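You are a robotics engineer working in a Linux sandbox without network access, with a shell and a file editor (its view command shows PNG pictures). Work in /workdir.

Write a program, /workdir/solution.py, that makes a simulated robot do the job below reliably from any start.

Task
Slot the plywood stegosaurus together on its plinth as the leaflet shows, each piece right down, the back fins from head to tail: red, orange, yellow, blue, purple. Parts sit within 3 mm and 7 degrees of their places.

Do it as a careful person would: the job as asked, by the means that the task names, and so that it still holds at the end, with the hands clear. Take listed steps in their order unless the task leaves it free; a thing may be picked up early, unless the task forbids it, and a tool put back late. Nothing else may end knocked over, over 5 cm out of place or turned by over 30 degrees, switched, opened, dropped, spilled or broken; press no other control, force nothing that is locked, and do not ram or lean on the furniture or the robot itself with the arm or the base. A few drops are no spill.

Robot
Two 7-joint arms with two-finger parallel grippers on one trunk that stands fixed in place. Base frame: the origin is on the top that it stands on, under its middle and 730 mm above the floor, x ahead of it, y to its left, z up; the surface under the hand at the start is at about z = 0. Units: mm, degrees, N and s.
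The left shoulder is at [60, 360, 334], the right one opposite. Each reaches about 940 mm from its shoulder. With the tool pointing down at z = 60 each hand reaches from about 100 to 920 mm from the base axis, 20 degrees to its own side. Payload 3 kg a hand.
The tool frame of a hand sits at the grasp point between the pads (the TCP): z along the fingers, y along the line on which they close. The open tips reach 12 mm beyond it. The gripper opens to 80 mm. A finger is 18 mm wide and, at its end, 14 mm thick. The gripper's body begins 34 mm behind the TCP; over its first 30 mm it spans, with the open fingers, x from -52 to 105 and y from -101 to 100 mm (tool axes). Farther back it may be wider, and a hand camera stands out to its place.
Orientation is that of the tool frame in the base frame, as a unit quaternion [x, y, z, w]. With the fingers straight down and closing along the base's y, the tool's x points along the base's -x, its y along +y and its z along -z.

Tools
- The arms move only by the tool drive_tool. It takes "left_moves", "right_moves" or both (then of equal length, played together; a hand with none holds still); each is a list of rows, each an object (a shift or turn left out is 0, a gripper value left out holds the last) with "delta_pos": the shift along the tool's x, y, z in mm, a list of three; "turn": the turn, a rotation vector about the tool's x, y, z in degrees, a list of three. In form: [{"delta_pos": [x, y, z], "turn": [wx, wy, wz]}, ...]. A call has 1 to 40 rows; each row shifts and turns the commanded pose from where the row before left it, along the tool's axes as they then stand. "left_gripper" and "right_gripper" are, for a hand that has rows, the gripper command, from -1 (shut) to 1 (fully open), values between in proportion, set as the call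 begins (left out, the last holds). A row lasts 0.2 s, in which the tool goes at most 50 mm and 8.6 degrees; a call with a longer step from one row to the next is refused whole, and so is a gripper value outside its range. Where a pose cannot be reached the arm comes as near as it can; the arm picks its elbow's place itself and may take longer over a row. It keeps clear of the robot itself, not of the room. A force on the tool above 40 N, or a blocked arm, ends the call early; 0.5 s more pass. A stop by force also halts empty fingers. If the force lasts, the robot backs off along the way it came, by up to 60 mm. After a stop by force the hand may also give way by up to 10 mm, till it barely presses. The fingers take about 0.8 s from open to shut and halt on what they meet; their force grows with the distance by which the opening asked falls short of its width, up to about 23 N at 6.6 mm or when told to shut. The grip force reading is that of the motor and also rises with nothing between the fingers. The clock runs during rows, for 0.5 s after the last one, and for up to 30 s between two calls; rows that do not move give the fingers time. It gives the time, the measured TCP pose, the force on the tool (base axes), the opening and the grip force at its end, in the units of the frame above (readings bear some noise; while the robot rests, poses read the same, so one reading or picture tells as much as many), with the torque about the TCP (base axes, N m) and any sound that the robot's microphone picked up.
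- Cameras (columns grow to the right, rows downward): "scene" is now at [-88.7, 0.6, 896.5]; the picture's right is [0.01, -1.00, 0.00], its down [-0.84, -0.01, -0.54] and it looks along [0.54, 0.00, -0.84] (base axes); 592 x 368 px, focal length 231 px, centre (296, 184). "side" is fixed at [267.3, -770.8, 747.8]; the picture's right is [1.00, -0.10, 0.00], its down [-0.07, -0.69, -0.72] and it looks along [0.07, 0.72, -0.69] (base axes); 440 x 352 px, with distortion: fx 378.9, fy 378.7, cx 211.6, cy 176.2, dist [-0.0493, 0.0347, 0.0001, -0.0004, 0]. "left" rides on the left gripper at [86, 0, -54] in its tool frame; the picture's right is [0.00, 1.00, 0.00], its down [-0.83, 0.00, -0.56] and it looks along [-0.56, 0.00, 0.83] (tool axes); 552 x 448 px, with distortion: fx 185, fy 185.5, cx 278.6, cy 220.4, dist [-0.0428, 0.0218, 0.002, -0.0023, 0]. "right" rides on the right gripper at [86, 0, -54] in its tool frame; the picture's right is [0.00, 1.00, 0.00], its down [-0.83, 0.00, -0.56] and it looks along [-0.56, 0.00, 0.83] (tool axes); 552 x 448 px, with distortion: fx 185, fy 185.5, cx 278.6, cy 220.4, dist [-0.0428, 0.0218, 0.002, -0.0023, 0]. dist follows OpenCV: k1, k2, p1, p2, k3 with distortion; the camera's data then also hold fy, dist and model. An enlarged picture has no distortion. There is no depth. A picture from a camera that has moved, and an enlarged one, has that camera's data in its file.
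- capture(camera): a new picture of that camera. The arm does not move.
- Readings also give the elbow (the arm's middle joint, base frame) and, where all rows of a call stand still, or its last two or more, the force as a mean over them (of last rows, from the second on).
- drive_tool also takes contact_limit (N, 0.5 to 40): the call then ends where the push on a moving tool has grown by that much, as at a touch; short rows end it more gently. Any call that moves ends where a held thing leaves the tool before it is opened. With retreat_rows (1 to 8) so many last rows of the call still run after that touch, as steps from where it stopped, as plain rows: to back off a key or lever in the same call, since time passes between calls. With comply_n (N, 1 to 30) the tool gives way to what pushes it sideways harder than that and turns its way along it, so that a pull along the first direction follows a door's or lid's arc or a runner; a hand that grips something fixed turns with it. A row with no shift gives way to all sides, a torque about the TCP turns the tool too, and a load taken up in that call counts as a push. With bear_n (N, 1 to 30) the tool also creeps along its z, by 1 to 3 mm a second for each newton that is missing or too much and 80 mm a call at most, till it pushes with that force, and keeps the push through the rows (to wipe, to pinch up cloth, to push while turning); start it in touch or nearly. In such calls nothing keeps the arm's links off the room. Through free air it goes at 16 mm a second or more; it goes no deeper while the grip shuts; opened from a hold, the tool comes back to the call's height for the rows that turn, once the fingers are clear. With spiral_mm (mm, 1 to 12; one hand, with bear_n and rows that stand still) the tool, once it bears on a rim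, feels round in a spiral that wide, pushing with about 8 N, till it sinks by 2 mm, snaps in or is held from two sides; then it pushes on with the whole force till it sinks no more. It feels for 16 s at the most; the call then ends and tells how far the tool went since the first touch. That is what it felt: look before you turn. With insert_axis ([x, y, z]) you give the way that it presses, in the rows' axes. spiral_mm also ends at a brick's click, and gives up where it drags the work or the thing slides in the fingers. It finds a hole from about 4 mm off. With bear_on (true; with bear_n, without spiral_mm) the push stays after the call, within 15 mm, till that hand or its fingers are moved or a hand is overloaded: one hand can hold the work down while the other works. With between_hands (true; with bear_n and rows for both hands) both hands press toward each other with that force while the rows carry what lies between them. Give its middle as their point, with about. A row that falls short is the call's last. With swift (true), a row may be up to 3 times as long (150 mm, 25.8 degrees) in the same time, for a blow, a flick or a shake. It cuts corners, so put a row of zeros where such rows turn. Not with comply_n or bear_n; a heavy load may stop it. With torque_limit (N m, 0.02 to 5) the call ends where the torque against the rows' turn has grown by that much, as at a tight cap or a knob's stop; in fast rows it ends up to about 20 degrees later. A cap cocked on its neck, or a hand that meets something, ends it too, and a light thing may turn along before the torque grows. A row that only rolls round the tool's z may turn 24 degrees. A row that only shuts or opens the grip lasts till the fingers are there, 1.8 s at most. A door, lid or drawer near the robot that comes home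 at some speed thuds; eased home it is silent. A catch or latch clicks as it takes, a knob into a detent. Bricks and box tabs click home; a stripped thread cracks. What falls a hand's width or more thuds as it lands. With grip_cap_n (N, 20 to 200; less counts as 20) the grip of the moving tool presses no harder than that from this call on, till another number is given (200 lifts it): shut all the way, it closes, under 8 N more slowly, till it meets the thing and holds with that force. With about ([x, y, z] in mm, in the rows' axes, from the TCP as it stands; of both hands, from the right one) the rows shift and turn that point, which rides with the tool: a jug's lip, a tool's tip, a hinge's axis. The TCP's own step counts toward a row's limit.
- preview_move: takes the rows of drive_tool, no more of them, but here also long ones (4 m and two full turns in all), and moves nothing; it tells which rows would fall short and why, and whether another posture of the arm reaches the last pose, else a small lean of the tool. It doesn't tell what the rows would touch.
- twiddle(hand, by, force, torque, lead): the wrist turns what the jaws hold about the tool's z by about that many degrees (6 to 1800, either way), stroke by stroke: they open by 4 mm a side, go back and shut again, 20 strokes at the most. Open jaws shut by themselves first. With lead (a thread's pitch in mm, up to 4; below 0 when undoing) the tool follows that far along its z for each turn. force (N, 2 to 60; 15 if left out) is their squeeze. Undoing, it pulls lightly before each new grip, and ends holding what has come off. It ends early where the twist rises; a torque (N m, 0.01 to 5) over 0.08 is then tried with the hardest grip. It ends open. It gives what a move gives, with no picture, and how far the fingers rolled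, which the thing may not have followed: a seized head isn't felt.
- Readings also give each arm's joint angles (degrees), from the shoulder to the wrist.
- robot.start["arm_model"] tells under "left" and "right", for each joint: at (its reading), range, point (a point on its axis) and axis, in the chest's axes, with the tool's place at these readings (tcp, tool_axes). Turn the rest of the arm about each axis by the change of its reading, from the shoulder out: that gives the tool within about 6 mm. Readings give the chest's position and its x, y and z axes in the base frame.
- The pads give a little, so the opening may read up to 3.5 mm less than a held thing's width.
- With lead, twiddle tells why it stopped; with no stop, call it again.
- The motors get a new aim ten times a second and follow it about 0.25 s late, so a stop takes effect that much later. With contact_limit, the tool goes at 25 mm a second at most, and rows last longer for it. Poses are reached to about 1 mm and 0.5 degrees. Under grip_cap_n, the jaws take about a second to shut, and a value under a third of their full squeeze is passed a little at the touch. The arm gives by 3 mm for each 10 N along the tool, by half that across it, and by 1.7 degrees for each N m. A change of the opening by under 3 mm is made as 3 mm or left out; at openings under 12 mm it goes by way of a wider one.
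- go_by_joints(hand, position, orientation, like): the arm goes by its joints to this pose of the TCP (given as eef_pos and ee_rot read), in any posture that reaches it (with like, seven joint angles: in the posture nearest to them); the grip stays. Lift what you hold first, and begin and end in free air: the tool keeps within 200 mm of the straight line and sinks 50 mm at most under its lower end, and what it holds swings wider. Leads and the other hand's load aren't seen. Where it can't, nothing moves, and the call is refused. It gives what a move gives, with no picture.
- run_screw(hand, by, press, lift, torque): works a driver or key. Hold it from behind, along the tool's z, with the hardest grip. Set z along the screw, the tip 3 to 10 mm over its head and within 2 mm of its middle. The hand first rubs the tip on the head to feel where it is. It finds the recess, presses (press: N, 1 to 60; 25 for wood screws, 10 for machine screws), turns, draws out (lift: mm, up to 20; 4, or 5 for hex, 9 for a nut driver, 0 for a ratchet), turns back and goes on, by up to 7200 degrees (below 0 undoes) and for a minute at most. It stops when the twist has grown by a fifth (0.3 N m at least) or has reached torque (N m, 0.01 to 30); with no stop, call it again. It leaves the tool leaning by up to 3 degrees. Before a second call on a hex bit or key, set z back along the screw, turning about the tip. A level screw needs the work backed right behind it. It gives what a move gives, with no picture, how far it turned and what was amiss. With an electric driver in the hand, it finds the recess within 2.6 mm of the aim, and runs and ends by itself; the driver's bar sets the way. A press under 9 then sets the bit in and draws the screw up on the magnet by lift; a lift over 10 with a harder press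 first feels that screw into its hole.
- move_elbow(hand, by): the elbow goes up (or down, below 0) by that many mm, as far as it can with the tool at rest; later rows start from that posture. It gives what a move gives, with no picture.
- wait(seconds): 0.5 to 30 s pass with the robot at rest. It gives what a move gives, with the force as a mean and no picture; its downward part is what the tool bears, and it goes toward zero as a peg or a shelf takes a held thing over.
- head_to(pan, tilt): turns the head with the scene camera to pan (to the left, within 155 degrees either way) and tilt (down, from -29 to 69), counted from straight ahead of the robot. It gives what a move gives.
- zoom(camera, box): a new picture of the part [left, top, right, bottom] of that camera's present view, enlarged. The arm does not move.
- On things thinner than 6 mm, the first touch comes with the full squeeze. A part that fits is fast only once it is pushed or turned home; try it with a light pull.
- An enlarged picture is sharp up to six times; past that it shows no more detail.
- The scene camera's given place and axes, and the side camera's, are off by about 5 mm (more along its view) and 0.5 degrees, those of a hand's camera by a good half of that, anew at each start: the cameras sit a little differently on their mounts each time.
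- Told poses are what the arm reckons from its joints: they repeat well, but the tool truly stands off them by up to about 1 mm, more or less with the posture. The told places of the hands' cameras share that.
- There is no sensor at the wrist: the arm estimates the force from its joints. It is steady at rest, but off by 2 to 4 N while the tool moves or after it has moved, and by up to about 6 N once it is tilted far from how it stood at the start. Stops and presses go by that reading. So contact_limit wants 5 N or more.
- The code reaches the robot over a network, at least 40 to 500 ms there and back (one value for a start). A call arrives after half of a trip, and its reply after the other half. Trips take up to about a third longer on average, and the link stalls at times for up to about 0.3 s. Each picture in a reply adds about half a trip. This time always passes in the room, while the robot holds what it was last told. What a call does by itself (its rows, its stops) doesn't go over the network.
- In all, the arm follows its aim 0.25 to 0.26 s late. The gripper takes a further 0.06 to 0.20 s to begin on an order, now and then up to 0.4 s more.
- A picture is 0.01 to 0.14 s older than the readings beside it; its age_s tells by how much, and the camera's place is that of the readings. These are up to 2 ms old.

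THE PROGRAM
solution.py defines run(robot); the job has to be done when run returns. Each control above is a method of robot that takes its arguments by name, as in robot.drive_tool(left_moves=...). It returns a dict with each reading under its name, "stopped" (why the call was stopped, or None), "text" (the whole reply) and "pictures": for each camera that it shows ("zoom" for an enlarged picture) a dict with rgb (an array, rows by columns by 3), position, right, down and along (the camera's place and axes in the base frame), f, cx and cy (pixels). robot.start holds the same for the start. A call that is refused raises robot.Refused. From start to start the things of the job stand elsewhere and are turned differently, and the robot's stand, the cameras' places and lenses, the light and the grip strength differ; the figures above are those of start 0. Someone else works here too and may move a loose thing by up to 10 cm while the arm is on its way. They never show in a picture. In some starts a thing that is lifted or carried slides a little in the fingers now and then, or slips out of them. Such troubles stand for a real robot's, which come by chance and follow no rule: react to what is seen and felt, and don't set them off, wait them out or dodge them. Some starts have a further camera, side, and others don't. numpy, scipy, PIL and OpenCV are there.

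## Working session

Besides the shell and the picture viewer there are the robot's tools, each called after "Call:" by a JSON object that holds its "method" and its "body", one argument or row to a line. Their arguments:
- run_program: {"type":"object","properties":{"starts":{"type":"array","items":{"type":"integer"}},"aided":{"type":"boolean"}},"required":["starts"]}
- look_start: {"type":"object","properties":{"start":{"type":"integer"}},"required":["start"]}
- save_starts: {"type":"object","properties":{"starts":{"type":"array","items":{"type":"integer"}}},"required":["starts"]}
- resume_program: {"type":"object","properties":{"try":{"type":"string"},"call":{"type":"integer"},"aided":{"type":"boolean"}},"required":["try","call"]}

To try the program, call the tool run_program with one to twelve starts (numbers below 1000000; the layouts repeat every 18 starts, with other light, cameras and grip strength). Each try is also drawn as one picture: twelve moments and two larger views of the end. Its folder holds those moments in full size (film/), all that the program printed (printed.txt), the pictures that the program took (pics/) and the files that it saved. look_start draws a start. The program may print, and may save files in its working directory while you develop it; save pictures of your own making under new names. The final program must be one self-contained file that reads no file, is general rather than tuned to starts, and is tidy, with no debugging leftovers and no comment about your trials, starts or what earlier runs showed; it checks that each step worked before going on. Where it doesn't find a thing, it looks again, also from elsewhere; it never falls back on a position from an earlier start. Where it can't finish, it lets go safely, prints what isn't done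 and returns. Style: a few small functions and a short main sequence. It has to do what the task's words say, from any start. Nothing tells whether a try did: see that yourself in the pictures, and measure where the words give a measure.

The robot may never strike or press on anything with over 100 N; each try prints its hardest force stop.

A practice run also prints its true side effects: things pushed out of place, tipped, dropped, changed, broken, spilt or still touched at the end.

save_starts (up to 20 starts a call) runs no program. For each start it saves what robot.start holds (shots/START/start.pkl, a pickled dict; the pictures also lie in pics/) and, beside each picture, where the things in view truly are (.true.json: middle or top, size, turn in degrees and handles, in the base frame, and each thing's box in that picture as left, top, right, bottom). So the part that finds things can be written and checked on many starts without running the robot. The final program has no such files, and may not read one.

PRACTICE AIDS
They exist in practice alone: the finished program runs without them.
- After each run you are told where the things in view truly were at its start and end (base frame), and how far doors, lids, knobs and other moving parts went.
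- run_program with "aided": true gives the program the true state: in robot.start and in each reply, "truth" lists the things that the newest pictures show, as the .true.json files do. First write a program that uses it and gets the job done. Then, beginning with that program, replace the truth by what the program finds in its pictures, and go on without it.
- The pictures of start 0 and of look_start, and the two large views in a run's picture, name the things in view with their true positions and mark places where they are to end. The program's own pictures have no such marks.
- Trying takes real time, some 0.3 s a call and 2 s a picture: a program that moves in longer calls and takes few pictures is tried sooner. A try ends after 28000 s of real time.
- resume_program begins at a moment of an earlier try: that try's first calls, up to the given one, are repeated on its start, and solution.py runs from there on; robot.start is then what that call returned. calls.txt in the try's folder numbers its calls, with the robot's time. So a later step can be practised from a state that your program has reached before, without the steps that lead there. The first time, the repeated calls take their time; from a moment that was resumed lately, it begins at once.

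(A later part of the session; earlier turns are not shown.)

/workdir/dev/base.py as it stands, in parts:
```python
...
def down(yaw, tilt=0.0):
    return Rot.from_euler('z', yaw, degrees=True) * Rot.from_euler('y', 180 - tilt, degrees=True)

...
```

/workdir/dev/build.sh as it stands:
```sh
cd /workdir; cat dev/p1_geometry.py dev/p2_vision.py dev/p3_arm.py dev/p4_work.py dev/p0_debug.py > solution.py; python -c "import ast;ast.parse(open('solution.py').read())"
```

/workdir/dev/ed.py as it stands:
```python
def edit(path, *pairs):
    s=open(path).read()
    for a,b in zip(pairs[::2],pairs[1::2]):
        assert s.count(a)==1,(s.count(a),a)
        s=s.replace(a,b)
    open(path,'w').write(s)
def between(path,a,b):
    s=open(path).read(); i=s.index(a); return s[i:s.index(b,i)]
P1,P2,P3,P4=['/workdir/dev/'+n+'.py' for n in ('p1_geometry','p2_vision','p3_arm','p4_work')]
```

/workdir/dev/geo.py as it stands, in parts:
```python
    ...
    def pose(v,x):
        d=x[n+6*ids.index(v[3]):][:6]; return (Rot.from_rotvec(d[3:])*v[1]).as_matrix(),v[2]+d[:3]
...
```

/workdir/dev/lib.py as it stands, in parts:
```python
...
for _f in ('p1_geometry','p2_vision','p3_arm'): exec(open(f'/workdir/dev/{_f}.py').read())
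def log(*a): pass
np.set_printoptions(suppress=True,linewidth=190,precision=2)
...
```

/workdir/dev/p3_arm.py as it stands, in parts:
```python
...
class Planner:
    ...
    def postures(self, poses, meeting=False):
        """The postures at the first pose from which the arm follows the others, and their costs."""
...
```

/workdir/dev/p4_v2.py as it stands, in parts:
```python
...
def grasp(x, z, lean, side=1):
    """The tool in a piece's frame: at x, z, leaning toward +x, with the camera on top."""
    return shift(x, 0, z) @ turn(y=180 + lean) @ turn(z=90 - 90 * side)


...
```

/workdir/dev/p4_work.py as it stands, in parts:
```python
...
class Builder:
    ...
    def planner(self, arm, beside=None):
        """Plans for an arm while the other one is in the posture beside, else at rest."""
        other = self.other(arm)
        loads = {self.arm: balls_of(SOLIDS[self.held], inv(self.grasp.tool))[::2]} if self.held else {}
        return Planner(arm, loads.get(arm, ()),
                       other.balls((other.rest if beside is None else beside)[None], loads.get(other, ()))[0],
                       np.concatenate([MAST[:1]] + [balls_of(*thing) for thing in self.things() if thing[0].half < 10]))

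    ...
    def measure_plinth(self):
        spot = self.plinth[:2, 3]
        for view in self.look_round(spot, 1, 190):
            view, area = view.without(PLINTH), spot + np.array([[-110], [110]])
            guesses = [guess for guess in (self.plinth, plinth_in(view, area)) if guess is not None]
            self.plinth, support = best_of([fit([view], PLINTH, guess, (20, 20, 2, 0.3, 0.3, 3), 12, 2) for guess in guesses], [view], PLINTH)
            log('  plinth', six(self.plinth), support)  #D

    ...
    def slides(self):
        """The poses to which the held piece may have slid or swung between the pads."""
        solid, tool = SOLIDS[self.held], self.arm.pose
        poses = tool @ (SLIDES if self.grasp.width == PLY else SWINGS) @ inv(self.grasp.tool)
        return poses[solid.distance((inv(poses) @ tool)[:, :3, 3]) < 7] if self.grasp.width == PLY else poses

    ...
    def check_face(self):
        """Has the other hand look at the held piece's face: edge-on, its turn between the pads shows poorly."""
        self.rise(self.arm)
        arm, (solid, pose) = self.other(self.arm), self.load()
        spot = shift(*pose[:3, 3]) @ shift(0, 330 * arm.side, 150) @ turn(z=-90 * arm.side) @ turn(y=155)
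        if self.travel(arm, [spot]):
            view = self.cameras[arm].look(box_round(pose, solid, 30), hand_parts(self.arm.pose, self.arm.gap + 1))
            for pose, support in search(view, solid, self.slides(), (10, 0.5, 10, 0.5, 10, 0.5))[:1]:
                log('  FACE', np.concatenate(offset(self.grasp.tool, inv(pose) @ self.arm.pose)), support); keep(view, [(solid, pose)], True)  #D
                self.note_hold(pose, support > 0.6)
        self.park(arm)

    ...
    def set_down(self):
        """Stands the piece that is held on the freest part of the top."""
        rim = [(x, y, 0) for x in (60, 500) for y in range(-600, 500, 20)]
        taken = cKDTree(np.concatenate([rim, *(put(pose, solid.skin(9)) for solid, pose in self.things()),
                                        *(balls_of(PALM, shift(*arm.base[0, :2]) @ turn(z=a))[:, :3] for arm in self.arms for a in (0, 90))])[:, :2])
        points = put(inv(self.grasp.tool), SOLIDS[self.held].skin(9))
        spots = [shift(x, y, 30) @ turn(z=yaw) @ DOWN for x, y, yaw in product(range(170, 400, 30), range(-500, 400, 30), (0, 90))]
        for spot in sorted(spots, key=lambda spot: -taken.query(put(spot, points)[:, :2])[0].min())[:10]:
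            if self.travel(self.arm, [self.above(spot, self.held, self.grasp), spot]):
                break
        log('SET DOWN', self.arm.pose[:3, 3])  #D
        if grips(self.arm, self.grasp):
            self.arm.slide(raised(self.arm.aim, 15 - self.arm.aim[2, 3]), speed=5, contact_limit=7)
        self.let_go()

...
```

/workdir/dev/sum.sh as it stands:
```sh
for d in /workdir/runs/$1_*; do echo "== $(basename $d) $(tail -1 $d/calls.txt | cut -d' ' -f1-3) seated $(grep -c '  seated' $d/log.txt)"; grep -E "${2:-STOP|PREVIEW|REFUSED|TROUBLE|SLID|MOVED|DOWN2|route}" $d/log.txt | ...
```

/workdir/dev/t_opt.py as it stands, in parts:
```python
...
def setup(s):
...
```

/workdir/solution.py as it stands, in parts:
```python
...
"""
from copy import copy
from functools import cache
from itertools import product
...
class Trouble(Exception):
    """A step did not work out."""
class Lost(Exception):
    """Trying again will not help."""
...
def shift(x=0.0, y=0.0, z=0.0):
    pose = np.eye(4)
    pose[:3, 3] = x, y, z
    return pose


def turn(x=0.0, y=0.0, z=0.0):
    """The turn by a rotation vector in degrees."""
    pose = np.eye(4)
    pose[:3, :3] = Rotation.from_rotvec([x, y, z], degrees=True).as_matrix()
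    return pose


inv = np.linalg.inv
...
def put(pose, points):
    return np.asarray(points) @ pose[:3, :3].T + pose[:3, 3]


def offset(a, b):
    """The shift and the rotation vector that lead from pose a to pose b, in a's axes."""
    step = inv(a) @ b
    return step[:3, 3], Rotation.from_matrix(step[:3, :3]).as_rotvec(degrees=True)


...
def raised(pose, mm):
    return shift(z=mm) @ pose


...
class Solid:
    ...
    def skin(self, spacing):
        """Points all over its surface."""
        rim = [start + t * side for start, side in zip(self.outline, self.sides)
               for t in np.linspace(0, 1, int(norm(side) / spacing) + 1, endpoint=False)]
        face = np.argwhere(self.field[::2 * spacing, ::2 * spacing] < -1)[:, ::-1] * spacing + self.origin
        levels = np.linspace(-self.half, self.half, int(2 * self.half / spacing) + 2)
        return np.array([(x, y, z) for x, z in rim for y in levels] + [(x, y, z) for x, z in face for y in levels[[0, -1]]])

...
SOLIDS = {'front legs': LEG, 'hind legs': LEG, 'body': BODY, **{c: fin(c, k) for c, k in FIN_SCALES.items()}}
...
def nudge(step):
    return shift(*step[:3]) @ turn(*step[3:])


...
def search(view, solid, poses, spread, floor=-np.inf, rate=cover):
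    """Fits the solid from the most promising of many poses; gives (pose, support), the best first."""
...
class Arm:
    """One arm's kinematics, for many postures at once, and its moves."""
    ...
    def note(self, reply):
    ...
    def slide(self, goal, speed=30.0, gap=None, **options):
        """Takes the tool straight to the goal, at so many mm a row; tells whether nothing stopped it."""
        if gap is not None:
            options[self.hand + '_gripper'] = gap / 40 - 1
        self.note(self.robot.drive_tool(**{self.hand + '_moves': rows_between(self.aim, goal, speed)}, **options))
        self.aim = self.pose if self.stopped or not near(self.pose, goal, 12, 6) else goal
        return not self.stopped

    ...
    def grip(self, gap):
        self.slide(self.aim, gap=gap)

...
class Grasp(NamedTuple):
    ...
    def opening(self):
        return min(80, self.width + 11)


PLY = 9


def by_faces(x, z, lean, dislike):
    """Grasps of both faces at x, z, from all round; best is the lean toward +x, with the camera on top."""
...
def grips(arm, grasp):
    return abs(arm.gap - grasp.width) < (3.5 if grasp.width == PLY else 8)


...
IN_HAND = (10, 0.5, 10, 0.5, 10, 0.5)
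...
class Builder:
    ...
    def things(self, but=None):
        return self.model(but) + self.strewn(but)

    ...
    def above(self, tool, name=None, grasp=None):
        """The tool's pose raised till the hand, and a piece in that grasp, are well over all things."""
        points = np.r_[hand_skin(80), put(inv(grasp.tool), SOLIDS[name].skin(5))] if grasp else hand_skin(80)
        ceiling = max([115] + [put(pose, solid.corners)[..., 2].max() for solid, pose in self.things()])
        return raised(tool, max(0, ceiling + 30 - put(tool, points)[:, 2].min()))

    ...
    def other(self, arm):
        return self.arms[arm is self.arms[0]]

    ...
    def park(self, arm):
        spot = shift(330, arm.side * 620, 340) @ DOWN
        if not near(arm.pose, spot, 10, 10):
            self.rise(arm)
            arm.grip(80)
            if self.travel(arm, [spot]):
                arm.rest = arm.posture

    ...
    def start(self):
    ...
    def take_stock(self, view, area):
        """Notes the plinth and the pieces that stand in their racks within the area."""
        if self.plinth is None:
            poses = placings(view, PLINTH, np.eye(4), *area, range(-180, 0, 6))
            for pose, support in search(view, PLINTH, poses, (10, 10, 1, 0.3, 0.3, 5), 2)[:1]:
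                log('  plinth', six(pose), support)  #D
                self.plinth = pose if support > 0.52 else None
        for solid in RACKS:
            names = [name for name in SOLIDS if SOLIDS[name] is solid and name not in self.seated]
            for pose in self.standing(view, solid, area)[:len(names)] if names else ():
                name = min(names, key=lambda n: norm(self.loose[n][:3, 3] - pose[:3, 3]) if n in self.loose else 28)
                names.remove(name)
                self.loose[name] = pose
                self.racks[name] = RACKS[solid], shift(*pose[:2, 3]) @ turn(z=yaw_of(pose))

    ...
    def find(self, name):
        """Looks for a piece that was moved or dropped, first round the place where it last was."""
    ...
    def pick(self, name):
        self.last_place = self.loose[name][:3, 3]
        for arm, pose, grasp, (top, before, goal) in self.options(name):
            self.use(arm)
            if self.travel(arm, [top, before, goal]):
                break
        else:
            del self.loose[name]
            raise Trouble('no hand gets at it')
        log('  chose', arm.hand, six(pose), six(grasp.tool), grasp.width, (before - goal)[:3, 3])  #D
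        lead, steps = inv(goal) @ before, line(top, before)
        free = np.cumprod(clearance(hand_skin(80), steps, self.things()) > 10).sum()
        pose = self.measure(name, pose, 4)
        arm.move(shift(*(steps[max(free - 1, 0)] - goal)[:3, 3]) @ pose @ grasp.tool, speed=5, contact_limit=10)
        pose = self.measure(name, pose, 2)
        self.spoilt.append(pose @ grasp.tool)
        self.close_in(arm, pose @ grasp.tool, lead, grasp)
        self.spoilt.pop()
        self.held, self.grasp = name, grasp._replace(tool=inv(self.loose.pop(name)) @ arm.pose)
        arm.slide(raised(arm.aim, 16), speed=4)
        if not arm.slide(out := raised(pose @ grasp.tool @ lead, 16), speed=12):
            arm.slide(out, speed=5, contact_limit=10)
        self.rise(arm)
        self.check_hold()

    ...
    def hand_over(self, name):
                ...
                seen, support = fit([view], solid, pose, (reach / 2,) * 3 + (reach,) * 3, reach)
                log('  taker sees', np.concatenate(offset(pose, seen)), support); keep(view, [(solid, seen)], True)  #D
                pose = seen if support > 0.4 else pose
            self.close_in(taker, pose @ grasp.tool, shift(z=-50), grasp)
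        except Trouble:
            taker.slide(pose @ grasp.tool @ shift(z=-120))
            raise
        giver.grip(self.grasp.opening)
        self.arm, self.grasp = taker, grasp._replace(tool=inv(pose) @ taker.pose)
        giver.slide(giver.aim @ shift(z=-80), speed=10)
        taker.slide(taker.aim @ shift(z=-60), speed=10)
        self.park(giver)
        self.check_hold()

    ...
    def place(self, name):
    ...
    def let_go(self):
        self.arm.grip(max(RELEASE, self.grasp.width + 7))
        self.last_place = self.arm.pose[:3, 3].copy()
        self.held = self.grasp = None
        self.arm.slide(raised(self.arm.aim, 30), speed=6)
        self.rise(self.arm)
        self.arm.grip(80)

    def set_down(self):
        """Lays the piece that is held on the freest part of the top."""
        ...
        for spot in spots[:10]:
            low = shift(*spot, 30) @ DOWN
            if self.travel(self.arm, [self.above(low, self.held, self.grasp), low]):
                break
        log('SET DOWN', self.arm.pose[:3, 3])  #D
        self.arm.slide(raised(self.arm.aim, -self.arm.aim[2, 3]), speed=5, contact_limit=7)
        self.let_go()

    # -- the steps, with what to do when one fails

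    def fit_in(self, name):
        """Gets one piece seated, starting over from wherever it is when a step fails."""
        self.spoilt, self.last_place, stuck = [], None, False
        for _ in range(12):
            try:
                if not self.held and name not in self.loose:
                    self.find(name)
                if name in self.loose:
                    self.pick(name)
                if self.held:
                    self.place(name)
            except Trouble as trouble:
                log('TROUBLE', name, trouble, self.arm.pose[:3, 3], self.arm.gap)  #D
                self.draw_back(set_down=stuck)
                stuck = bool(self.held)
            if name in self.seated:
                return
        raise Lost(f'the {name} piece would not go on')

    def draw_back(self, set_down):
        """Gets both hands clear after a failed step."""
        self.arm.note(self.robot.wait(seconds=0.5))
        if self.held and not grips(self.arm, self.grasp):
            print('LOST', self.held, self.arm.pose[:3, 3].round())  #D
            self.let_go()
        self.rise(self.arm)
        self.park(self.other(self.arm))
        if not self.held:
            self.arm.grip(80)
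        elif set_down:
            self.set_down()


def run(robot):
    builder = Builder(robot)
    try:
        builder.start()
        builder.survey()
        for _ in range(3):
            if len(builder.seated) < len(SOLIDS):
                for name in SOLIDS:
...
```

```bash
cd /workdir; python - <<'EOF'
exec(open('dev/ed.py').read())
edit(P4,
'''        return min(80, self.width + 11)
''','''        return min(80, self.width + 11)

    def made(self, pose, tool):
        """The grasp as it comes out with the piece and the tool at these poses; the pads centre and square the piece."""
        amiss = np.concatenate(offset(self.tool, inv(pose) @ tool))
        return self._replace(tool=self.tool @ nudge(amiss * (1, 0, 1, 0, 1, 0)))
''',
'grasp._replace(tool=inv(self.loose.pop(name)) @ arm.pose)','grasp.made(self.loose.pop(name), arm.pose)',
'grasp._replace(tool=inv(pose) @ taker.pose)','grasp.made(pose, taker.pose)',
between(P4,'        rim = [(x, y, 0) for x','        points = put(inv(self.grasp.tool), SOLIDS[self.held].skin(9))'),
'''        rim = list(product((130, 480), range(-700, 700, 20), [0]))
        taken = cKDTree(np.concatenate([rim, *(put(pose, solid.skin(9)) for solid, pose in self.things())])[:, :2])
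''','product(range(170, 400, 30), range(-500, 400, 30), (0, 90))','product(range(200, 420, 30), range(-500, 400, 30), (0, 90))',
"search(view, solid, self.slides(), (10, 0.5, 10, 0.5, 10, 0.5))","search(view, solid, self.slides(), IN_HAND)",
"            for name in SOLIDS" if False else "    # -- the steps, with what","    # -- the steps, with what")
s=open(P4).read()
s=s[:s.index('    def fit_in(self')]+'''    def fit_in(self, name):
        """Gets one piece seated, from wherever it is."""
        if name not in (self.held, *self.loose, *self.seated):
            self.find(name)
        if name in self.loose:
            self.pick(name)
        if self.held:
            self.place(name)
        if name not in self.seated:
            raise Trouble('it does not sit right')

    def persist(self, step, *args):
        """Does a step; after a mishap it draws back and begins that step anew."""
        stuck = False
        for attempt in range(14):
            try:
                if attempt:
                    self.draw_back(set_down=stuck)
                    stuck = bool(self.held)
                return step(*args)
            except (Trouble, self.robot.Refused) as trouble:
                log('TROUBLE', *args, trouble, self.arm.pose[:3, 3], self.arm.gap)  #D
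                last = trouble
        raise Lost(last)

    def draw_back(self, set_down):
        """Gets both hands clear; a piece that is still held is kept unless it is to be set down."""
        self.arm.note(self.robot.wait(seconds=0.5))
        if self.held and not grips(self.arm, self.grasp):
            print('LOST', self.held, self.arm.pose[:3, 3].round())  #D
            self.let_go()
        self.rise(self.arm)
        self.park(self.other(self.arm))
        if not self.held:
            self.arm.grip(80)
        elif set_down:
            self.set_down()
            self.measure_plinth()

    def finish(self):
        self.draw_back(set_down=True)
        self.park(self.arm)


def run(robot):
    builder = Builder(robot)
    try:
        builder.persist(builder.start)
        builder.persist(builder.survey)
        for _ in range(3):
            if len(builder.seated) < len(SOLIDS):
                for name in SOLIDS:
                    builder.persist(builder.fit_in, name)
                builder.persist(builder.inspect)
    except Lost as trouble:
        print('Giving up:', trouble)
    with suppress(Lost):
        builder.persist(builder.finish)
    left = [name for name in SOLIDS if name not in builder.seated]
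    print('Not seated: ' + ', '.join(left) if left else 'The stegosaurus is built.')
'''
open(P4,'w').write(s)
edit(P1,'from copy import copy\n','from contextlib import suppress\nfrom copy import copy\n')
EOF
cat > dev/p5_inject.py <<'EOF'

# INJECT
import zlib
_run = run
def run(robot):
    rng = np.random.default_rng(zlib.crc32(robot.start['pictures']['scene']['rgb'].tobytes()))
    plan = {n: rng.choice(MODES) for n in SOLIDS if rng.random() < CHANCE.get(n, CHANCE['*'])}
    log('PLAN', plan)
    state = {}
    def drop(b, mode):
        if b.held and plan.get(b.held) == mode:
            del plan[b.held]
            log('INJECT', b.held, mode, b.arm.pose[:3, 3])
            if mode == 'slide':
                b.arm.slide(b.arm.aim); b.grasp = b.grasp._replace(tool=b.grasp.tool @ shift(1, 0, -1.5) @ turn(y=rng.choice((-6, 6)))); return
            b.arm.grip(14); b.arm.slide(b.arm.aim); b.arm.grip(0); b.arm.slide(b.arm.aim)
            raise Trouble('injected drop')
    carry, sight, swing, rise = Builder.carry, Builder.sight, Arm.swing, Builder.rise
    def c(self, name):
        state['b'] = self; drop(self, 'top'); state['carry'] = True
        try: return carry(self, name)
        finally: state['carry'] = False
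    def sw(self, posture):
        b = state.get('b')
        if state.get('carry') and self is b.arm and plan.get(b.held) == 'way':
            swing(self, self.posture + rng.uniform(.3, 1) * (posture - self.posture)); drop(b, 'way')
        return swing(self, posture)
    def s(self, name, flip, reach):
        drop(self, 'seat' if reach > 3 else 'low')
        if reach > 3: drop(self, 'slide')
        return sight(self, name, flip, reach)
    def r(self, arm):
        if arm is self.arm and self.held and plan.get(self.held) == 'lift':
            goal = self.above(arm.aim, self.held, self.grasp)
            arm.slide(raised(arm.aim, rng.uniform(.2, 1) * (goal - arm.aim)[2, 3])); drop(self, 'lift')
        return rise(self, arm)
    Builder.carry, Builder.sight, Arm.swing, Builder.rise = c, s, sw, r
    _run(robot)
EOF
sh dev/build.sh; cat dev/p5_inject.py >> solution.py; cat >> solution.py <<'EOF'
MODES=['slide']; CHANCE={'*':.6,'body':0}
EOF
python -m pyflakes solution.py 2>&1 | head; sed -i 's/def log(\*a): pass/def log(*a): pass/' dev/lib.py; cat dev/t_opt.py | head -30
```

```text
python3.13: No module named pyflakes
exec(open('/workdir/dev/lib.py').read()); exec(open('/workdir/dev/p4_work.py').read())
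sys.path.insert(0,'/workdir/dev'); from layouts import *
PL={0:(290,-50),3:(240,-100),5:(290,50),8:(290,50),11:(290,0),15:(290,100)}
def setup(s):
    b=Builder(Fake(s))
    for a in b.arms:
        P,c=b.planner(a).postures([shift(330,a.side*620,340)@turn(y=180)]); a.rest=a.posture=P[np.argmin(c+.6*abs(P-a.posture).sum(1))]
    T=truth(s); p=[t['centre'][:2] for t in T if t['name']=='slate plinth'] or [PL[s]]
    b.plinth=shift(*p[0],0)@turn(z=-90); legs=['front legs','hind legs']
    for t in T:
        n=legs.pop(0) if t['name']=='leg piece' else 'body' if t['name']=='stegosaurus body' else t['name'].split()[0] if 'back fin' in t['name'] else None
        if n:
            b.loose[n]=shift(*t['centre'][:2],12)@turn(z=t['yaw'])@shift(-2.5*(n=='body')); b.racks[n]=RACKS[SOLIDS[n]],raised(b.loose[n],-12)
    return b
if __name__=='__main__':
  t=time.time(); print({n:len(grasps(n)) for n in SOLIDS},time.time()-t)
  for s in map(int,sys.argv[1:]):
    b=setup(s); row=''
    for n in SOLIDS:
        L=[]; log=lambda *a: L.append(a); t=time.time()
        o=b.options(n)
        if o:
            arm,pose,g,way=o[0]; b.arm=arm
            row+=f' |{n[:3]} {L[-1][3][0][0]}{arm.hand[0]} {g.tool[0,3]:.0f},{g.tool[2,3]:.0f},{np.degrees(np.arctan2(-g.tool[0,2],-g.tool[2,2])):.0f}{"" if abs((way[1]-way[2])[2,3]-45)<.01 else "b"} {time.time()-t:.0f}s'
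        else: row+=f' |{n} NONE'
        del b.loose[n]; b.seated.append(n)
    print(s,row,flush=True)
```

```bash
cd /workdir; python - <<'EOF'
exec(open('dev/ed.py').read())
edit('dev/t_opt.py',"""        P,c=b.planner(a).postures([shift(330,a.side*620,340)@turn(y=180)]); a.rest=a.posture=P[np.argmin(c+.6*abs(P-a.posture).sum(1))]
""","        a.posture=a.rest\n","  t=time.time(); print({n","  print([np.degrees(a.rest).round() for a in setup(0).arms]); t=time.time(); print({n")
EOF
(python dev/t_opt.py 0 1 2 3 4 5 6 7 8 > /tmp/o1.txt 2>&1 &  python dev/t_opt.py 9 10 11 12 13 14 15 16 17 > /tmp/o2.txt 2>&1; wait); sed -E 's/ [0-9-]+,[0-9-]+,[0-9-]+b? [0-9]+s//g' /tmp/o1.txt /tmp/o2.txt
```

```text
[array([-44., -31.,  -0., 148.,  -0.,  63., -44.]), array([-44., -31.,  -0., 148.,  -0.,  63., -44.])]
{'front legs': 108, 'hind legs': 108, 'body': 75, 'red': 180, 'orange': 176, 'yellow': 165, 'blue': 173, 'purple': 184} 0.5666942596435547
0  |fro 1.6l |hin 2.2r |bod 1.8r |red 0.0r |ora 0.0r |yel 0.0r |blu 0.0r |pur 13.6r
1  |fro 1.7l |hin 1.3r |bod 3.3r |red 0.0r |ora 0.0r |yel 0.0r |blu 0.0r |pur 3.4r
2  |fro 3.0l |hin 1.9r |bod 4.6r |red 0.0r |ora 0.1r |yel 0.0r |blu 0.0r |pur 2.0r
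3  |fro 20.0l |hin 3.8l |bod 0.0l |red 1.0r |ora 0.0r |yel 0.0r |blu 0.0r |pur 5.5r
4  |fro 1.5l |hin 3.2l |bod 3.4r |red 0.0r |ora 0.0r |yel 0.0r |blu 0.0r |pur 18.5r
5  |fro 1.0l |hin 1.0r |bod 3.8r |red 0.0r |ora 1.4r |yel 0.0r |blu 3.1l |pur 14.0r
6  |fro 0.0l |hin 0.0l |bod 4.4l |red 2.5r |ora 0.0r |yel 1.1r |blu 2.0r |pur 2.0r
7  |fro 1.6l |hin 1.9r |bod 0.0r |red 0.0r |ora 0.0r |yel 0.0r |blu 0.0r |pur 6.2r
8  |fro 1.5l |hin 2.2r |bod 4.9r |red 2.3l |ora 0.0l |yel 1.6l |blu 4.3l |pur 2.2l
[array([-44., -31.,  -0., 148.,  -0.,  63., -44.]), array([-44., -31.,  -0., 148.,  -0.,  63., -44.])]
{'front legs': 108, 'hind legs': 108, 'body': 75, 'red': 180, 'orange': 176, 'yellow': 165, 'blue': 173, 'purple': 184} 0.5782175064086914
9  |fro 1.9r |hin 0.0r |bod 1.1r |red 3.9l |ora 0.9l |yel 1.0r |blu 2.7l |pur 2.1l
10  |fro 1.2r |hin 1.5l |bod 2.6l |red 2.5r |ora 0.0r |yel 1.5r |blu 30.8r |pur 2.0r
11  |fro 3.5l |hin 1.5l |bod 2.6l |red 8.5l |ora 2.5r |yel 1.9r |blu 5.0l |pur 3.0r
12  |fro 1.5l |hin 1.5l |bod 2.6l |red 20.2r |ora 1.5r |yel 1.5r |blu 35.3l |pur 3.0r
13  |fro 1.7r |hin 0.0r |bod 11.1r |red 0.0r |ora 0.0r |yel 0.0r |blu 0.0r |pur 9.1r
14  |fro 3.0l |hin 2.1r |bod 0.1r |red 0.0r |ora 0.0r |yel 0.0r |blu 2.4r |pur 3.6r
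15  |fro 1.5l |hin 1.5r |bod 3.0r |red 0.0r |ora 2.0r |yel 1.2r |blu 0.0r |pur 2.0r
16  |fro 2.4r |hin 0.4r |bod 2.3r |red 0.0r |ora 0.1r |yel 0.0r |blu 1.5r |pur 2.0r
17  |fro 6.1l |hin 1.9l |bod 0.0l |red 0.0l |ora 1.0r |yel 0.0r |blu 0.0r |pur 4.0r
```

Call:
{"method": "run_program", "body": {
  "starts": [28,24],
  "aided": true
}}

```text
start 28: the program ran to its end; ended at 769 s after 520 calls; force stops 0; side effects: none; picture: runs/026_start28/film.png
truly, at the start (base frame, mm): leg piece middle [181.0, 146.0, 62.0], turned -30.0 degrees; leg piece middle [154.0, 98.0, 62.0], turned -30.0 degrees; stegosaurus body middle [431.0, -216.0, 57.0], turned -89.0 degrees; red back fin middle [264.0, -373.0, 38.0], turned -2.0 degrees; orange back fin middle [260.0, -505.0, 42.0], turned -2.0 degrees; yellow back fin middle [263.0, -417.0, 46.0], turned -2.0 degrees; blue back fin middle [265.0, -329.0, 44.0], turned -2.0 degrees; purple back fin middle [261.0, -461.0, 40.0], turned -2.0 degrees; fin rack middle [263.0, -417.0, 12.0], turned -92.0 degrees; body rack middle [431.0, -213.0, 12.0], turned 1.0 degrees; slate plinth middle [290.0, -150.0, 15.0], turned -90.0 degrees; stegosaurus leaflet middle [580.0, 179.0, 133.0], turned -95.0 degrees
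truly, at the end (base frame, mm): leg piece middle [290.0, -200.0, 66.0], turned 0.0 degrees; leg piece middle [290.0, -100.0, 66.0], turned 0.0 degrees; stegosaurus body middle [290.0, -153.0, 120.0], turned -90.0 degrees; red back fin middle [290.0, -66.0, 136.0], turned 0.0 degrees; orange back fin middle [291.0, -108.0, 159.0], turned 0.0 degrees; yellow back fin middle [291.0, -150.0, 169.0], turned 0.0 degrees; blue back fin middle [291.0, -192.0, 161.0], turned 0.0 degrees; purple back fin middle [291.0, -234.0, 138.0], turned 0.0 degrees; fin rack middle [263.0, -417.0, 12.0], turned -92.0 degrees
The stegosaurus is built.

start 24: the program ran to its end; ended at 831 s after 551 calls; force stops 0; side effects: none; picture: runs/026_start24/film.png
truly, at the start (base frame, mm): leg piece middle [309.0, 113.0, 62.0], turned 10.0 degrees; leg piece middle [319.0, 58.0, 62.0], turned 10.0 degrees; stegosaurus body middle [409.0, -97.0, 57.0], turned -90.0 degrees; red back fin middle [216.0, -433.0, 38.0], turned -18.0 degrees; orange back fin middle [176.0, -559.0, 42.0], turned -18.0 degrees; yellow back fin middle [203.0, -475.0, 46.0], turned -18.0 degrees; blue back fin middle [229.0, -391.0, 44.0], turned -18.0 degrees; purple back fin middle [189.0, -517.0, 40.0], turned -18.0 degrees; stegosaurus leaflet middle [594.0, 84.0, 133.0], turned -93.0 degrees; body rack middle [409.0, -94.0, 12.0], turned 0.0 degrees; star type block middle [140.0, -930.0, 12.0], turned -90.0 degrees; letter o type block middle [240.0, -930.0, 12.0], turned -90.0 degrees; letter t type block middle [140.0, -1005.0, 12.0], turned -90.0 degrees; slate plinth middle [290.0, -150.0, 15.0], turned -90.0 degrees; leg rack middle [314.0, 86.0, 12.0], turned -80.0 degrees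; star type block middle [240.0, -1005.0, 12.0], turned -90.0 degrees
truly, at the end (base frame, mm): leg piece middle [290.0, -200.0, 66.0], turned 180.0 degrees; leg piece middle [290.0, -100.0, 66.0], turned 0.0 degrees; stegosaurus body middle [290.0, -153.0, 120.0], turned -91.0 degrees; red back fin middle [291.0, -66.0, 136.0], turned -1.0 degrees; orange back fin middle [291.0, -108.0, 159.0], turned -1.0 degrees; yellow back fin middle [290.0, -150.0, 169.0], turned -1.0 degrees; blue back fin middle [289.0, -192.0, 161.0], turned -1.0 degrees; purple back fin middle [288.0, -234.0, 138.0], turned 0.0 degrees; fin rack middle [203.0, -475.0, 12.0], turned -108.0 degrees
The stegosaurus is built.
```

```bash
cd /workdir; sh dev/sum.sh 026 'STOP|PREVIEW|REFUSED|TROUBLE|SLID|DOWN2|route|FACE|INJECT|plinth' 150; grep -h kept runs/026_*/log.txt | awk '{print $3/$6}' | sort -n | head -20 | tr '\n' ' '; sed -n '/INJECT/,/seated/p' runs/026_start28/log.txt | cut -c1-130 | head -60
```

```text
== 026_start24 551 830.4 s seated 14
  plinth seen [ 290.97 -157.83    0.02    0.72    0.09  -89.95] 0.66
  plinth seen [ 289.34 -150.25    0.71   -0.03    0.04  -90.06] 0.78
  plinth [ 289.43 -150.23    0.75    0.21    0.01  -90.07] 0.78
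INJECT blue slide [ 308.6 -192.3  279.5]
  SLID [-1.16  0.03  1.37 -0.03 -6.09 -0.04] 0.97 9.0
== 026_start28 520 769.2 s seated 14
  plinth seen [ 288.15 -146.62   -4.79   -0.67    0.7   -90.34] 0.69
  plinth seen [ 289.64 -150.53    0.26    0.16    0.03  -89.71] 0.8
  plinth [ 289.65 -150.52    0.28    0.21    0.04  -89.71] 0.8
INJECT front legs slide [ 289.3 -100.7  215.7]
  SLID [-1.   -0.02  1.64 -0.02  6.    0.03] 0.98 8.9
  DOWN2 0.36 [-1.7  0.6  3.2]
  DOWN2 0.34 [-0.5 -0.8  3. ]
INJECT red slide [310.7 -66.8 241. ]
  SLID [-0.93  0.04  1.63  0.04  5.99 -0.07] 0.98 8.5
INJECT yellow slide [ 310.2 -150.7  264.7]
  SLID [-0.88 -0.    1.41 -0.01  5.26 -0.04] 1.0 8.9
INJECT blue slide [ 312.  -192.6  278.7]
  SLID [-1.03  0.02  1.34  0.   -6.07 -0.07] 0.93 8.9
  SLID [ 0.29  0.01 -0.57 -0.18  3.59  0.01] 0.99 8.5
0.819092 0.836425 0.879946 0.897674 0.905165 0.920471 0.959805 0.976514 0.987727 0.987981 0.988798 0.988929 0.992393 0.99416 0.994856 0.995428 0.996128 0.996927 0.997462 0.997607 INJECT front legs slide [ 289.3 -100.7  215.7]
    kept 0.27 85.12 best 0.98 103.92 [-5.49 -0.03 -0.45  0.07  5.94  0.13]
  SLID [-1.   -0.02  1.64 -0.02  6.    0.03] 0.98 8.9
      (k1)
  seat [ 290.24 -149.79    0.18    0.37    0.17  -90.23] 0.87
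    kept 0.99 83.49 best 0.99 84.13 [-0.    0.01  0.02  0.    0.02 -0.01]
  hold [-0.   -0.    0.05  0.02  0.01 -0.  ] 0.99 8.9
  seat [ 290.13 -149.99    0.36    0.19    0.13  -90.22] 0.84
  down 14.16 [-1.6  0.8  2.9]
  DOWN2 0.36 [-1.7  0.6  3.2]
  seated front legs 0.99
INJECT red slide [310.7 -66.8 241. ]
    kept 0.6 62.5 best 0.98 67.9 [ 4.83 -0.07  3.19 -0.21 -5.87  0.22]
  SLID [-0.93  0.04  1.63  0.04  5.99 -0.07] 0.98 8.5
      (k2)
  seat [ 290.67 -151.41    1.08   -0.02   -0.29  -90.09] 0.96
    kept 0.98 68.76 best 0.98 68.87 [-0.06 -0.01 -0.02 -0.01  0.06  0.01]
  hold [ 0.11  0.02 -0.03 -0.02 -0.07 -0.02] 0.98 8.5
  seat [ 290.65 -151.2     1.14    0.01   -0.29  -90.11] 0.95
  down -0.92 [-2.8  0.7  5.6]
  seated red 1.0
INJECT yellow slide [ 310.2 -150.7  264.7]
    kept 0.52 96.21 best 1.0 106.29 [ 5.73 -0.06 -1.17 -0.03 -5.2  -0.12]
  SLID [-0.88 -0.    1.41 -0.01  5.26 -0.04] 1.0 8.9
      (k3)
  seat [ 290.44 -151.28    0.47   -0.03   -0.25  -90.47] 0.99
    kept 0.9 104.35 best 0.97 108.72 [ 4.15  0.12  0.34  0.1  -4.13  0.07]
  hold [-0.02 -0.01  0.07 -0.01  0.02 -0.01] 0.9 8.9
  seat [ 290.71 -151.09    0.52    0.01   -0.26  -90.46] 0.98
  down 0.37 [-2.1  0.8  3.4]
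  seated yellow 0.98
INJECT blue slide [ 312.  -192.6  278.7]
    kept 0.93 96.95 best 0.93 115.91 [-4.25 -0.08  0.08 -0.12  6.03 -0.04]
  SLID [-1.03  0.02  1.34  0.   -6.07 -0.07] 0.93 8.9
      (k4)
  seat [ 290.97 -151.59    0.44   -0.03   -0.19  -90.26] 0.95
    kept 1.0 115.35 best 1.0 115.41 [ 0.03  0.    0.    0.   -0.03  0.  ]
  hold [-0.04  0.03  0.05 -0.    0.01 -0.  ] 1.0 8.9
  seat [ 290.91 -150.92    0.39    0.02   -0.24  -90.24] 0.92
  down 0.12 [-3.9  0.3  3.9]
  seated blue 1.0
```

```bash
cd /workdir; python - <<'EOF'
exec(open('dev/ed.py').read())
edit('dev/p5_inject.py',"        if reach > 3: drop(self, 'slide')\n","        if reach > 3: drop(self, 'slide')\n        if reach > 3 and name != 'body' and rng.random() < FACE: self.check_face()\n")
EOF
sh dev/build.sh; cat dev/p5_inject.py >> solution.py; cat >> solution.py <<'EOF'
MODES=['lift','top','way','way','seat','low']; CHANCE={'*':.35,'body':1}; FACE=.25
EOF
```

```text
(no output)
```

Call:
{"method": "run_program", "body": {
  "starts": [200,201,202,203,204,205],
  "aided": true
}}

```text
start 200: the program ran to its end; ended at 780 s after 622 calls; force stops 0; side effects: none; picture: runs/027_start200/film.png
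truly, at the start (base frame, mm): leg piece middle [194.0, 189.0, 62.0], turned 19.0 degrees; leg piece middle [212.0, 136.0, 62.0], turned 19.0 degrees; stegosaurus body middle [411.0, 2.0, 57.0], turned -91.0 degrees; red back fin middle [273.0, -312.0, 38.0], turned -13.0 degrees; orange back fin middle [243.0, -440.0, 42.0], turned -13.0 degrees; yellow back fin middle [263.0, -355.0, 46.0], turned -13.0 degrees; blue back fin middle [284.0, -269.0, 44.0], turned -13.0 degrees; purple back fin middle [253.0, -397.0, 40.0], turned -13.0 degrees; stegosaurus leaflet middle [591.0, 256.0, 133.0], turned -93.0 degrees; body rack middle [411.0, 5.0, 12.0], turned -1.0 degrees; fin rack middle [263.0, -355.0, 12.0], turned -103.0 degrees; slate plinth middle [290.0, -50.0, 15.0], turned -90.0 degrees
truly, at the end (base frame, mm): leg piece middle [290.0, -100.0, 66.0], turned 0.0 degrees; leg piece middle [290.0, 0.0, 66.0], turned 0.0 degrees; stegosaurus body middle [476.0, -118.0, 5.0], turned -98.0 degrees; red back fin middle [273.0, -312.0, 38.0], turned -13.0 degrees; orange back fin middle [243.0, -440.0, 42.0], turned -13.0 degrees; yellow back fin middle [263.0, -355.0, 46.0], turned -13.0 degrees; blue back fin middle [284.0, -269.0, 44.0], turned -13.0 degrees; purple back fin middle [253.0, -397.0, 40.0], turned -13.0 degrees; letter p type block middle [340.0, -830.0, 12.0], turned -90.0 degrees; letter o type block middle [240.0, -830.0, 12.0], turned -90.0 degrees; fin rack middle [263.0, -355.0, 12.0], turned -103.0 degrees; star type block middle [140.0, -830.0, 12.0], turned -90.0 degrees; letter d type block middle [340.0, -905.0, 12.0], turned -90.0 degrees; star type block middle [240.0, -905.0, 12.0], turned -90.0 degrees
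LOST body [390.   8. 226.]
LOST body [ 455. -194.  157.]
Giving up: no hand gets at it
Not seated: body, red, orange, yellow, blue, purple

start 201: the program ran to its end; ended at 960 s after 693 calls; force stops 0; side effects: none; picture: runs/027_start201/film.png
truly, at the start (base frame, mm): leg piece middle [131.0, 203.0, 62.0], turned 12.0 degrees; leg piece middle [144.0, 148.0, 62.0], turned 12.0 degrees; stegosaurus body middle [385.0, -74.0, 57.0], turned -89.0 degrees; red back fin middle [293.0, -371.0, 38.0], turned 6.0 degrees; orange back fin middle [306.0, -503.0, 42.0], turned 6.0 degrees; yellow back fin middle [297.0, -415.0, 46.0], turned 6.0 degrees; blue back fin middle [288.0, -328.0, 44.0], turned 6.0 degrees; purple back fin middle [302.0, -459.0, 40.0], turned 6.0 degrees; fin rack middle [297.0, -415.0, 12.0], turned -84.0 degrees; body rack middle [385.0, -71.0, 12.0], turned 1.0 degrees; stegosaurus leaflet middle [552.0, 217.0, 133.0], turned -92.0 degrees
truly, at the end (base frame, mm): leg piece middle [240.0, -50.0, 66.0], turned 0.0 degrees; leg piece middle [240.0, -150.0, 66.0], turned 0.0 degrees; stegosaurus body middle [240.0, -102.0, 120.0], turned -90.0 degrees; red back fin middle [240.0, -16.0, 136.0], turned 0.0 degrees; orange back fin middle [240.0, -57.0, 159.0], turned 0.0 degrees; yellow back fin middle [-4.0, -101.0, 33.0], turned 2.0 degrees; blue back fin middle [289.0, -329.0, 44.0], turned 6.0 degrees; purple back fin middle [302.0, -460.0, 40.0], turned 6.0 degrees; fin rack middle [297.0, -417.0, 12.0], turned -84.0 degrees; letter p type block middle [290.0, -880.0, 12.0], turned -90.0 degrees; letter o type block middle [190.0, -880.0, 12.0], turned -90.0 degrees
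LOST hind legs [ 252. -150.  218.]
LOST body [301. -95. 210.]
LOST yellow [ 272. -100.  250.]
Giving up: it is nowhere to be seen
Not seated: yellow, blue, purple

start 202: the program ran to its end; ended at 746 s after 548 calls; force stops 0; side effects: none; picture: runs/027_start202/film.png
truly, at the start (base frame, mm): leg piece middle [248.0, 336.0, 62.0], turned 11.0 degrees; leg piece middle [259.0, 282.0, 62.0], turned 11.0 degrees; stegosaurus body middle [417.0, 173.0, 57.0], turned -84.0 degrees; red back fin middle [337.0, -166.0, 38.0], turned 13.0 degrees; orange back fin middle [367.0, -294.0, 42.0], turned 13.0 degrees; yellow back fin middle [347.0, -209.0, 46.0], turned 13.0 degrees; blue back fin middle [327.0, -123.0, 44.0], turned 13.0 degrees; purple back fin middle [357.0, -252.0, 40.0], turned 13.0 degrees; body rack middle [417.0, 175.0, 12.0], turned 6.0 degrees; stegosaurus leaflet middle [591.0, 472.0, 133.0], turned -91.0 degrees; slate plinth middle [290.0, 100.0, 15.0], turned -90.0 degrees; leg rack middle [254.0, 309.0, 12.0], turned -79.0 degrees; fin rack middle [347.0, -209.0, 12.0], turned -77.0 degrees
truly, at the end (base frame, mm): leg piece middle [290.0, 150.0, 66.0], turned 0.0 degrees; leg piece middle [290.0, 50.0, 66.0], turned 0.0 degrees; stegosaurus body middle [370.0, 160.0, 45.0], turned -87.0 degrees; red back fin middle [337.0, -166.0, 38.0], turned 13.0 degrees; orange back fin middle [367.0, -294.0, 42.0], turned 13.0 degrees; yellow back fin middle [347.0, -209.0, 46.0], turned 13.0 degrees; blue back fin middle [327.0, -123.0, 44.0], turned 13.0 degrees; purple back fin middle [357.0, -252.0, 40.0], turned 13.0 degrees; letter p type block middle [340.0, -680.0, 12.0], turned -90.0 degrees; letter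 o type block middle [240.0, -680.0, 12.0], turned -90.0 degrees; letter d type block middle [340.0, -755.0, 12.0], turned -90.0 degrees; star type block middle [240.0, -755.0, 12.0], turned -90.0 degrees; star type block middle [140.0, -680.0, 12.0], turned -90.0 degrees; letter n type block middle [340.0, -830.0, 12.0], turned -90.0 degrees; stegosaurus leaflet middle [591.0, 472.0, 133.0], turned -91.0 degrees; letter u type block middle [240.0, -830.0, 12.0], turned -90.0 degrees
LOST body [366. 138. 206.]
Giving up: no hand gets at it
Not seated: body, red, orange, yellow, blue, purple

start 203: the program ran to its end; ended at 1122 s after 811 calls; force stops 0; side effects: none; picture: runs/027_start203/film.png
truly, at the start (base frame, mm): leg piece middle [374.0, 354.0, 62.0], turned -13.0 degrees; leg piece middle [361.0, 300.0, 62.0], turned -13.0 degrees; stegosaurus body middle [439.0, 36.0, 57.0], turned -90.0 degrees; red back fin middle [349.0, -234.0, 38.0], turned 33.0 degrees; orange back fin middle [421.0, -345.0, 42.0], turned 33.0 degrees; yellow back fin middle [373.0, -271.0, 46.0], turned 33.0 degrees; blue back fin middle [325.0, -197.0, 44.0], turned 33.0 degrees; purple back fin middle [397.0, -308.0, 40.0], turned 33.0 degrees; stegosaurus leaflet middle [585.0, 399.0, 133.0], turned -85.0 degrees; body rack middle [439.0, 39.0, 12.0], turned 0.0 degrees; fin rack middle [373.0, -271.0, 12.0], turned -57.0 degrees; leg rack middle [368.0, 327.0, 12.0], turned -103.0 degrees; slate plinth middle [290.0, 50.0, 15.0], turned -90.0 degrees
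truly, at the end (base frame, mm): leg piece middle [290.0, 100.0, 66.0], turned 0.0 degrees; leg piece middle [290.0, 0.0, 66.0], turned -180.0 degrees; stegosaurus body middle [290.0, 47.0, 120.0], turned -90.0 degrees; red back fin middle [290.0, 134.0, 136.0], turned 0.0 degrees; orange back fin middle [290.0, 92.0, 159.0], turned -180.0 degrees; yellow back fin middle [290.0, 50.0, 169.0], turned 0.0 degrees; blue back fin middle [290.0, 8.0, 161.0], turned 0.0 degrees; purple back fin middle [290.0, -34.0, 138.0], turned 0.0 degrees; letter p type block middle [340.0, -730.0, 12.0], turned -90.0 degrees; letter o type block middle [240.0, -730.0, 12.0], turned -90.0 degrees; letter d type block middle [340.0, -805.0, 12.0], turned -90.0 degrees; star type block middle [240.0, -805.0, 12.0], turned -90.0 degrees; star type block middle [140.0, -730.0, 12.0], turned -90.0 degrees; letter n type block middle [340.0, -880.0, 12.0], turned -90.0 degrees; stegosaurus leaflet middle [585.0, 399.0, 133.0], turned -85.0 degrees; letter t type block middle [140.0, -805.0, 12.0], turned -90.0 degrees
LOST body [290.  50. 186.]
LOST orange [ 420. -338.  256.]
The stegosaurus is built.

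start 204: the program ran to its end; ended at 1450 s after 926 calls; force stops 0; side effects: none; picture: runs/027_start204/film.png
truly, at the start (base frame, mm): leg piece middle [309.0, 113.0, 62.0], turned 10.0 degrees; leg piece middle [319.0, 58.0, 62.0], turned 10.0 degrees; stegosaurus body middle [409.0, -97.0, 57.0], turned -90.0 degrees; red back fin middle [216.0, -433.0, 38.0], turned -18.0 degrees; orange back fin middle [176.0, -559.0, 42.0], turned -18.0 degrees; yellow back fin middle [203.0, -475.0, 46.0], turned -18.0 degrees; blue back fin middle [229.0, -391.0, 44.0], turned -18.0 degrees; purple back fin middle [189.0, -517.0, 40.0], turned -18.0 degrees; stegosaurus leaflet middle [594.0, 84.0, 133.0], turned -93.0 degrees; star type block middle [140.0, -930.0, 12.0], turned -90.0 degrees; body rack middle [409.0, -94.0, 12.0], turned 0.0 degrees; letter o type block middle [240.0, -930.0, 12.0], turned -90.0 degrees; letter t type block middle [140.0, -1005.0, 12.0], turned -90.0 degrees; star type block middle [240.0, -1005.0, 12.0], turned -90.0 degrees; leg rack middle [314.0, 86.0, 12.0], turned -80.0 degrees; slate plinth middle [290.0, -150.0, 15.0], turned -90.0 degrees
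truly, at the end (base frame, mm): leg piece middle [290.0, -100.0, 66.0], turned 0.0 degrees; leg piece middle [290.0, -200.0, 66.0], turned -180.0 degrees; stegosaurus body middle [290.0, -152.0, 120.0], turned -90.0 degrees; red back fin middle [290.0, -66.0, 136.0], turned 0.0 degrees; orange back fin middle [290.0, -108.0, 159.0], turned 0.0 degrees; yellow back fin middle [290.0, -150.0, 169.0], turned 0.0 degrees; blue back fin middle [290.0, -192.0, 161.0], turned 0.0 degrees; purple back fin middle [4.0, -549.0, 5.0], turned -7.0 degrees; fin rack middle [199.0, -479.0, 12.0], turned -107.0 degrees
LOST body [ 289. -128.  210.]
LOST blue [ 326. -309.  285.]
LOST purple [ 208. -527.  282.]
Giving up: it is nowhere to be seen
Not seated: purple

start 205: the program ran to its end; ended at 1136 s after 833 calls; force stops 0; side effects: none; picture: runs/027_start205/film.png
truly, at the start (base frame, mm): leg piece middle [235.0, 192.0, 62.0], turned 26.0 degrees; leg piece middle [259.0, 141.0, 62.0], turned 26.0 degrees; stegosaurus body middle [382.0, 28.0, 57.0], turned -94.0 degrees; red back fin middle [314.0, -324.0, 38.0], turned -5.0 degrees; orange back fin middle [302.0, -456.0, 42.0], turned -5.0 degrees; yellow back fin middle [310.0, -368.0, 46.0], turned -5.0 degrees; blue back fin middle [318.0, -280.0, 44.0], turned -5.0 degrees; purple back fin middle [306.0, -412.0, 40.0], turned -5.0 degrees; body rack middle [382.0, 31.0, 12.0], turned -4.0 degrees; stegosaurus leaflet middle [555.0, 227.0, 133.0], turned -89.0 degrees; fin rack middle [310.0, -368.0, 12.0], turned -95.0 degrees; slate plinth middle [240.0, -50.0, 15.0], turned -90.0 degrees; leg rack middle [247.0, 166.0, 12.0], turned -64.0 degrees
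truly, at the end (base frame, mm): leg piece middle [240.0, -100.0, 66.0], turned 0.0 degrees; leg piece middle [240.0, 0.0, 66.0], turned 180.0 degrees; stegosaurus body middle [240.0, -52.0, 120.0], turned -91.0 degrees; red back fin middle [241.0, 34.0, 136.0], turned -1.0 degrees; orange back fin middle [241.0, -8.0, 159.0], turned 0.0 degrees; yellow back fin middle [240.0, -50.0, 169.0], turned -1.0 degrees; blue back fin middle [240.0, -92.0, 161.0], turned -1.0 degrees; purple back fin middle [239.0, -134.0, 138.0], turned 0.0 degrees; letter p type block middle [290.0, -830.0, 12.0], turned -90.0 degrees; letter o type block middle [190.0, -830.0, 12.0], turned -90.0 degrees; fin rack middle [310.0, -367.0, 12.0], turned -95.0 degrees; letter d type block middle [290.0, -905.0, 12.0], turned -90.0 degrees
LOST front legs [260. 142. 170.]
LOST hind legs [248. -99. 218.]
LOST body [337.   0. 207.]
LOST red [219.  35. 233.]
LOST yellow [ 342. -288.  268.]
The stegosaurus is built.
```

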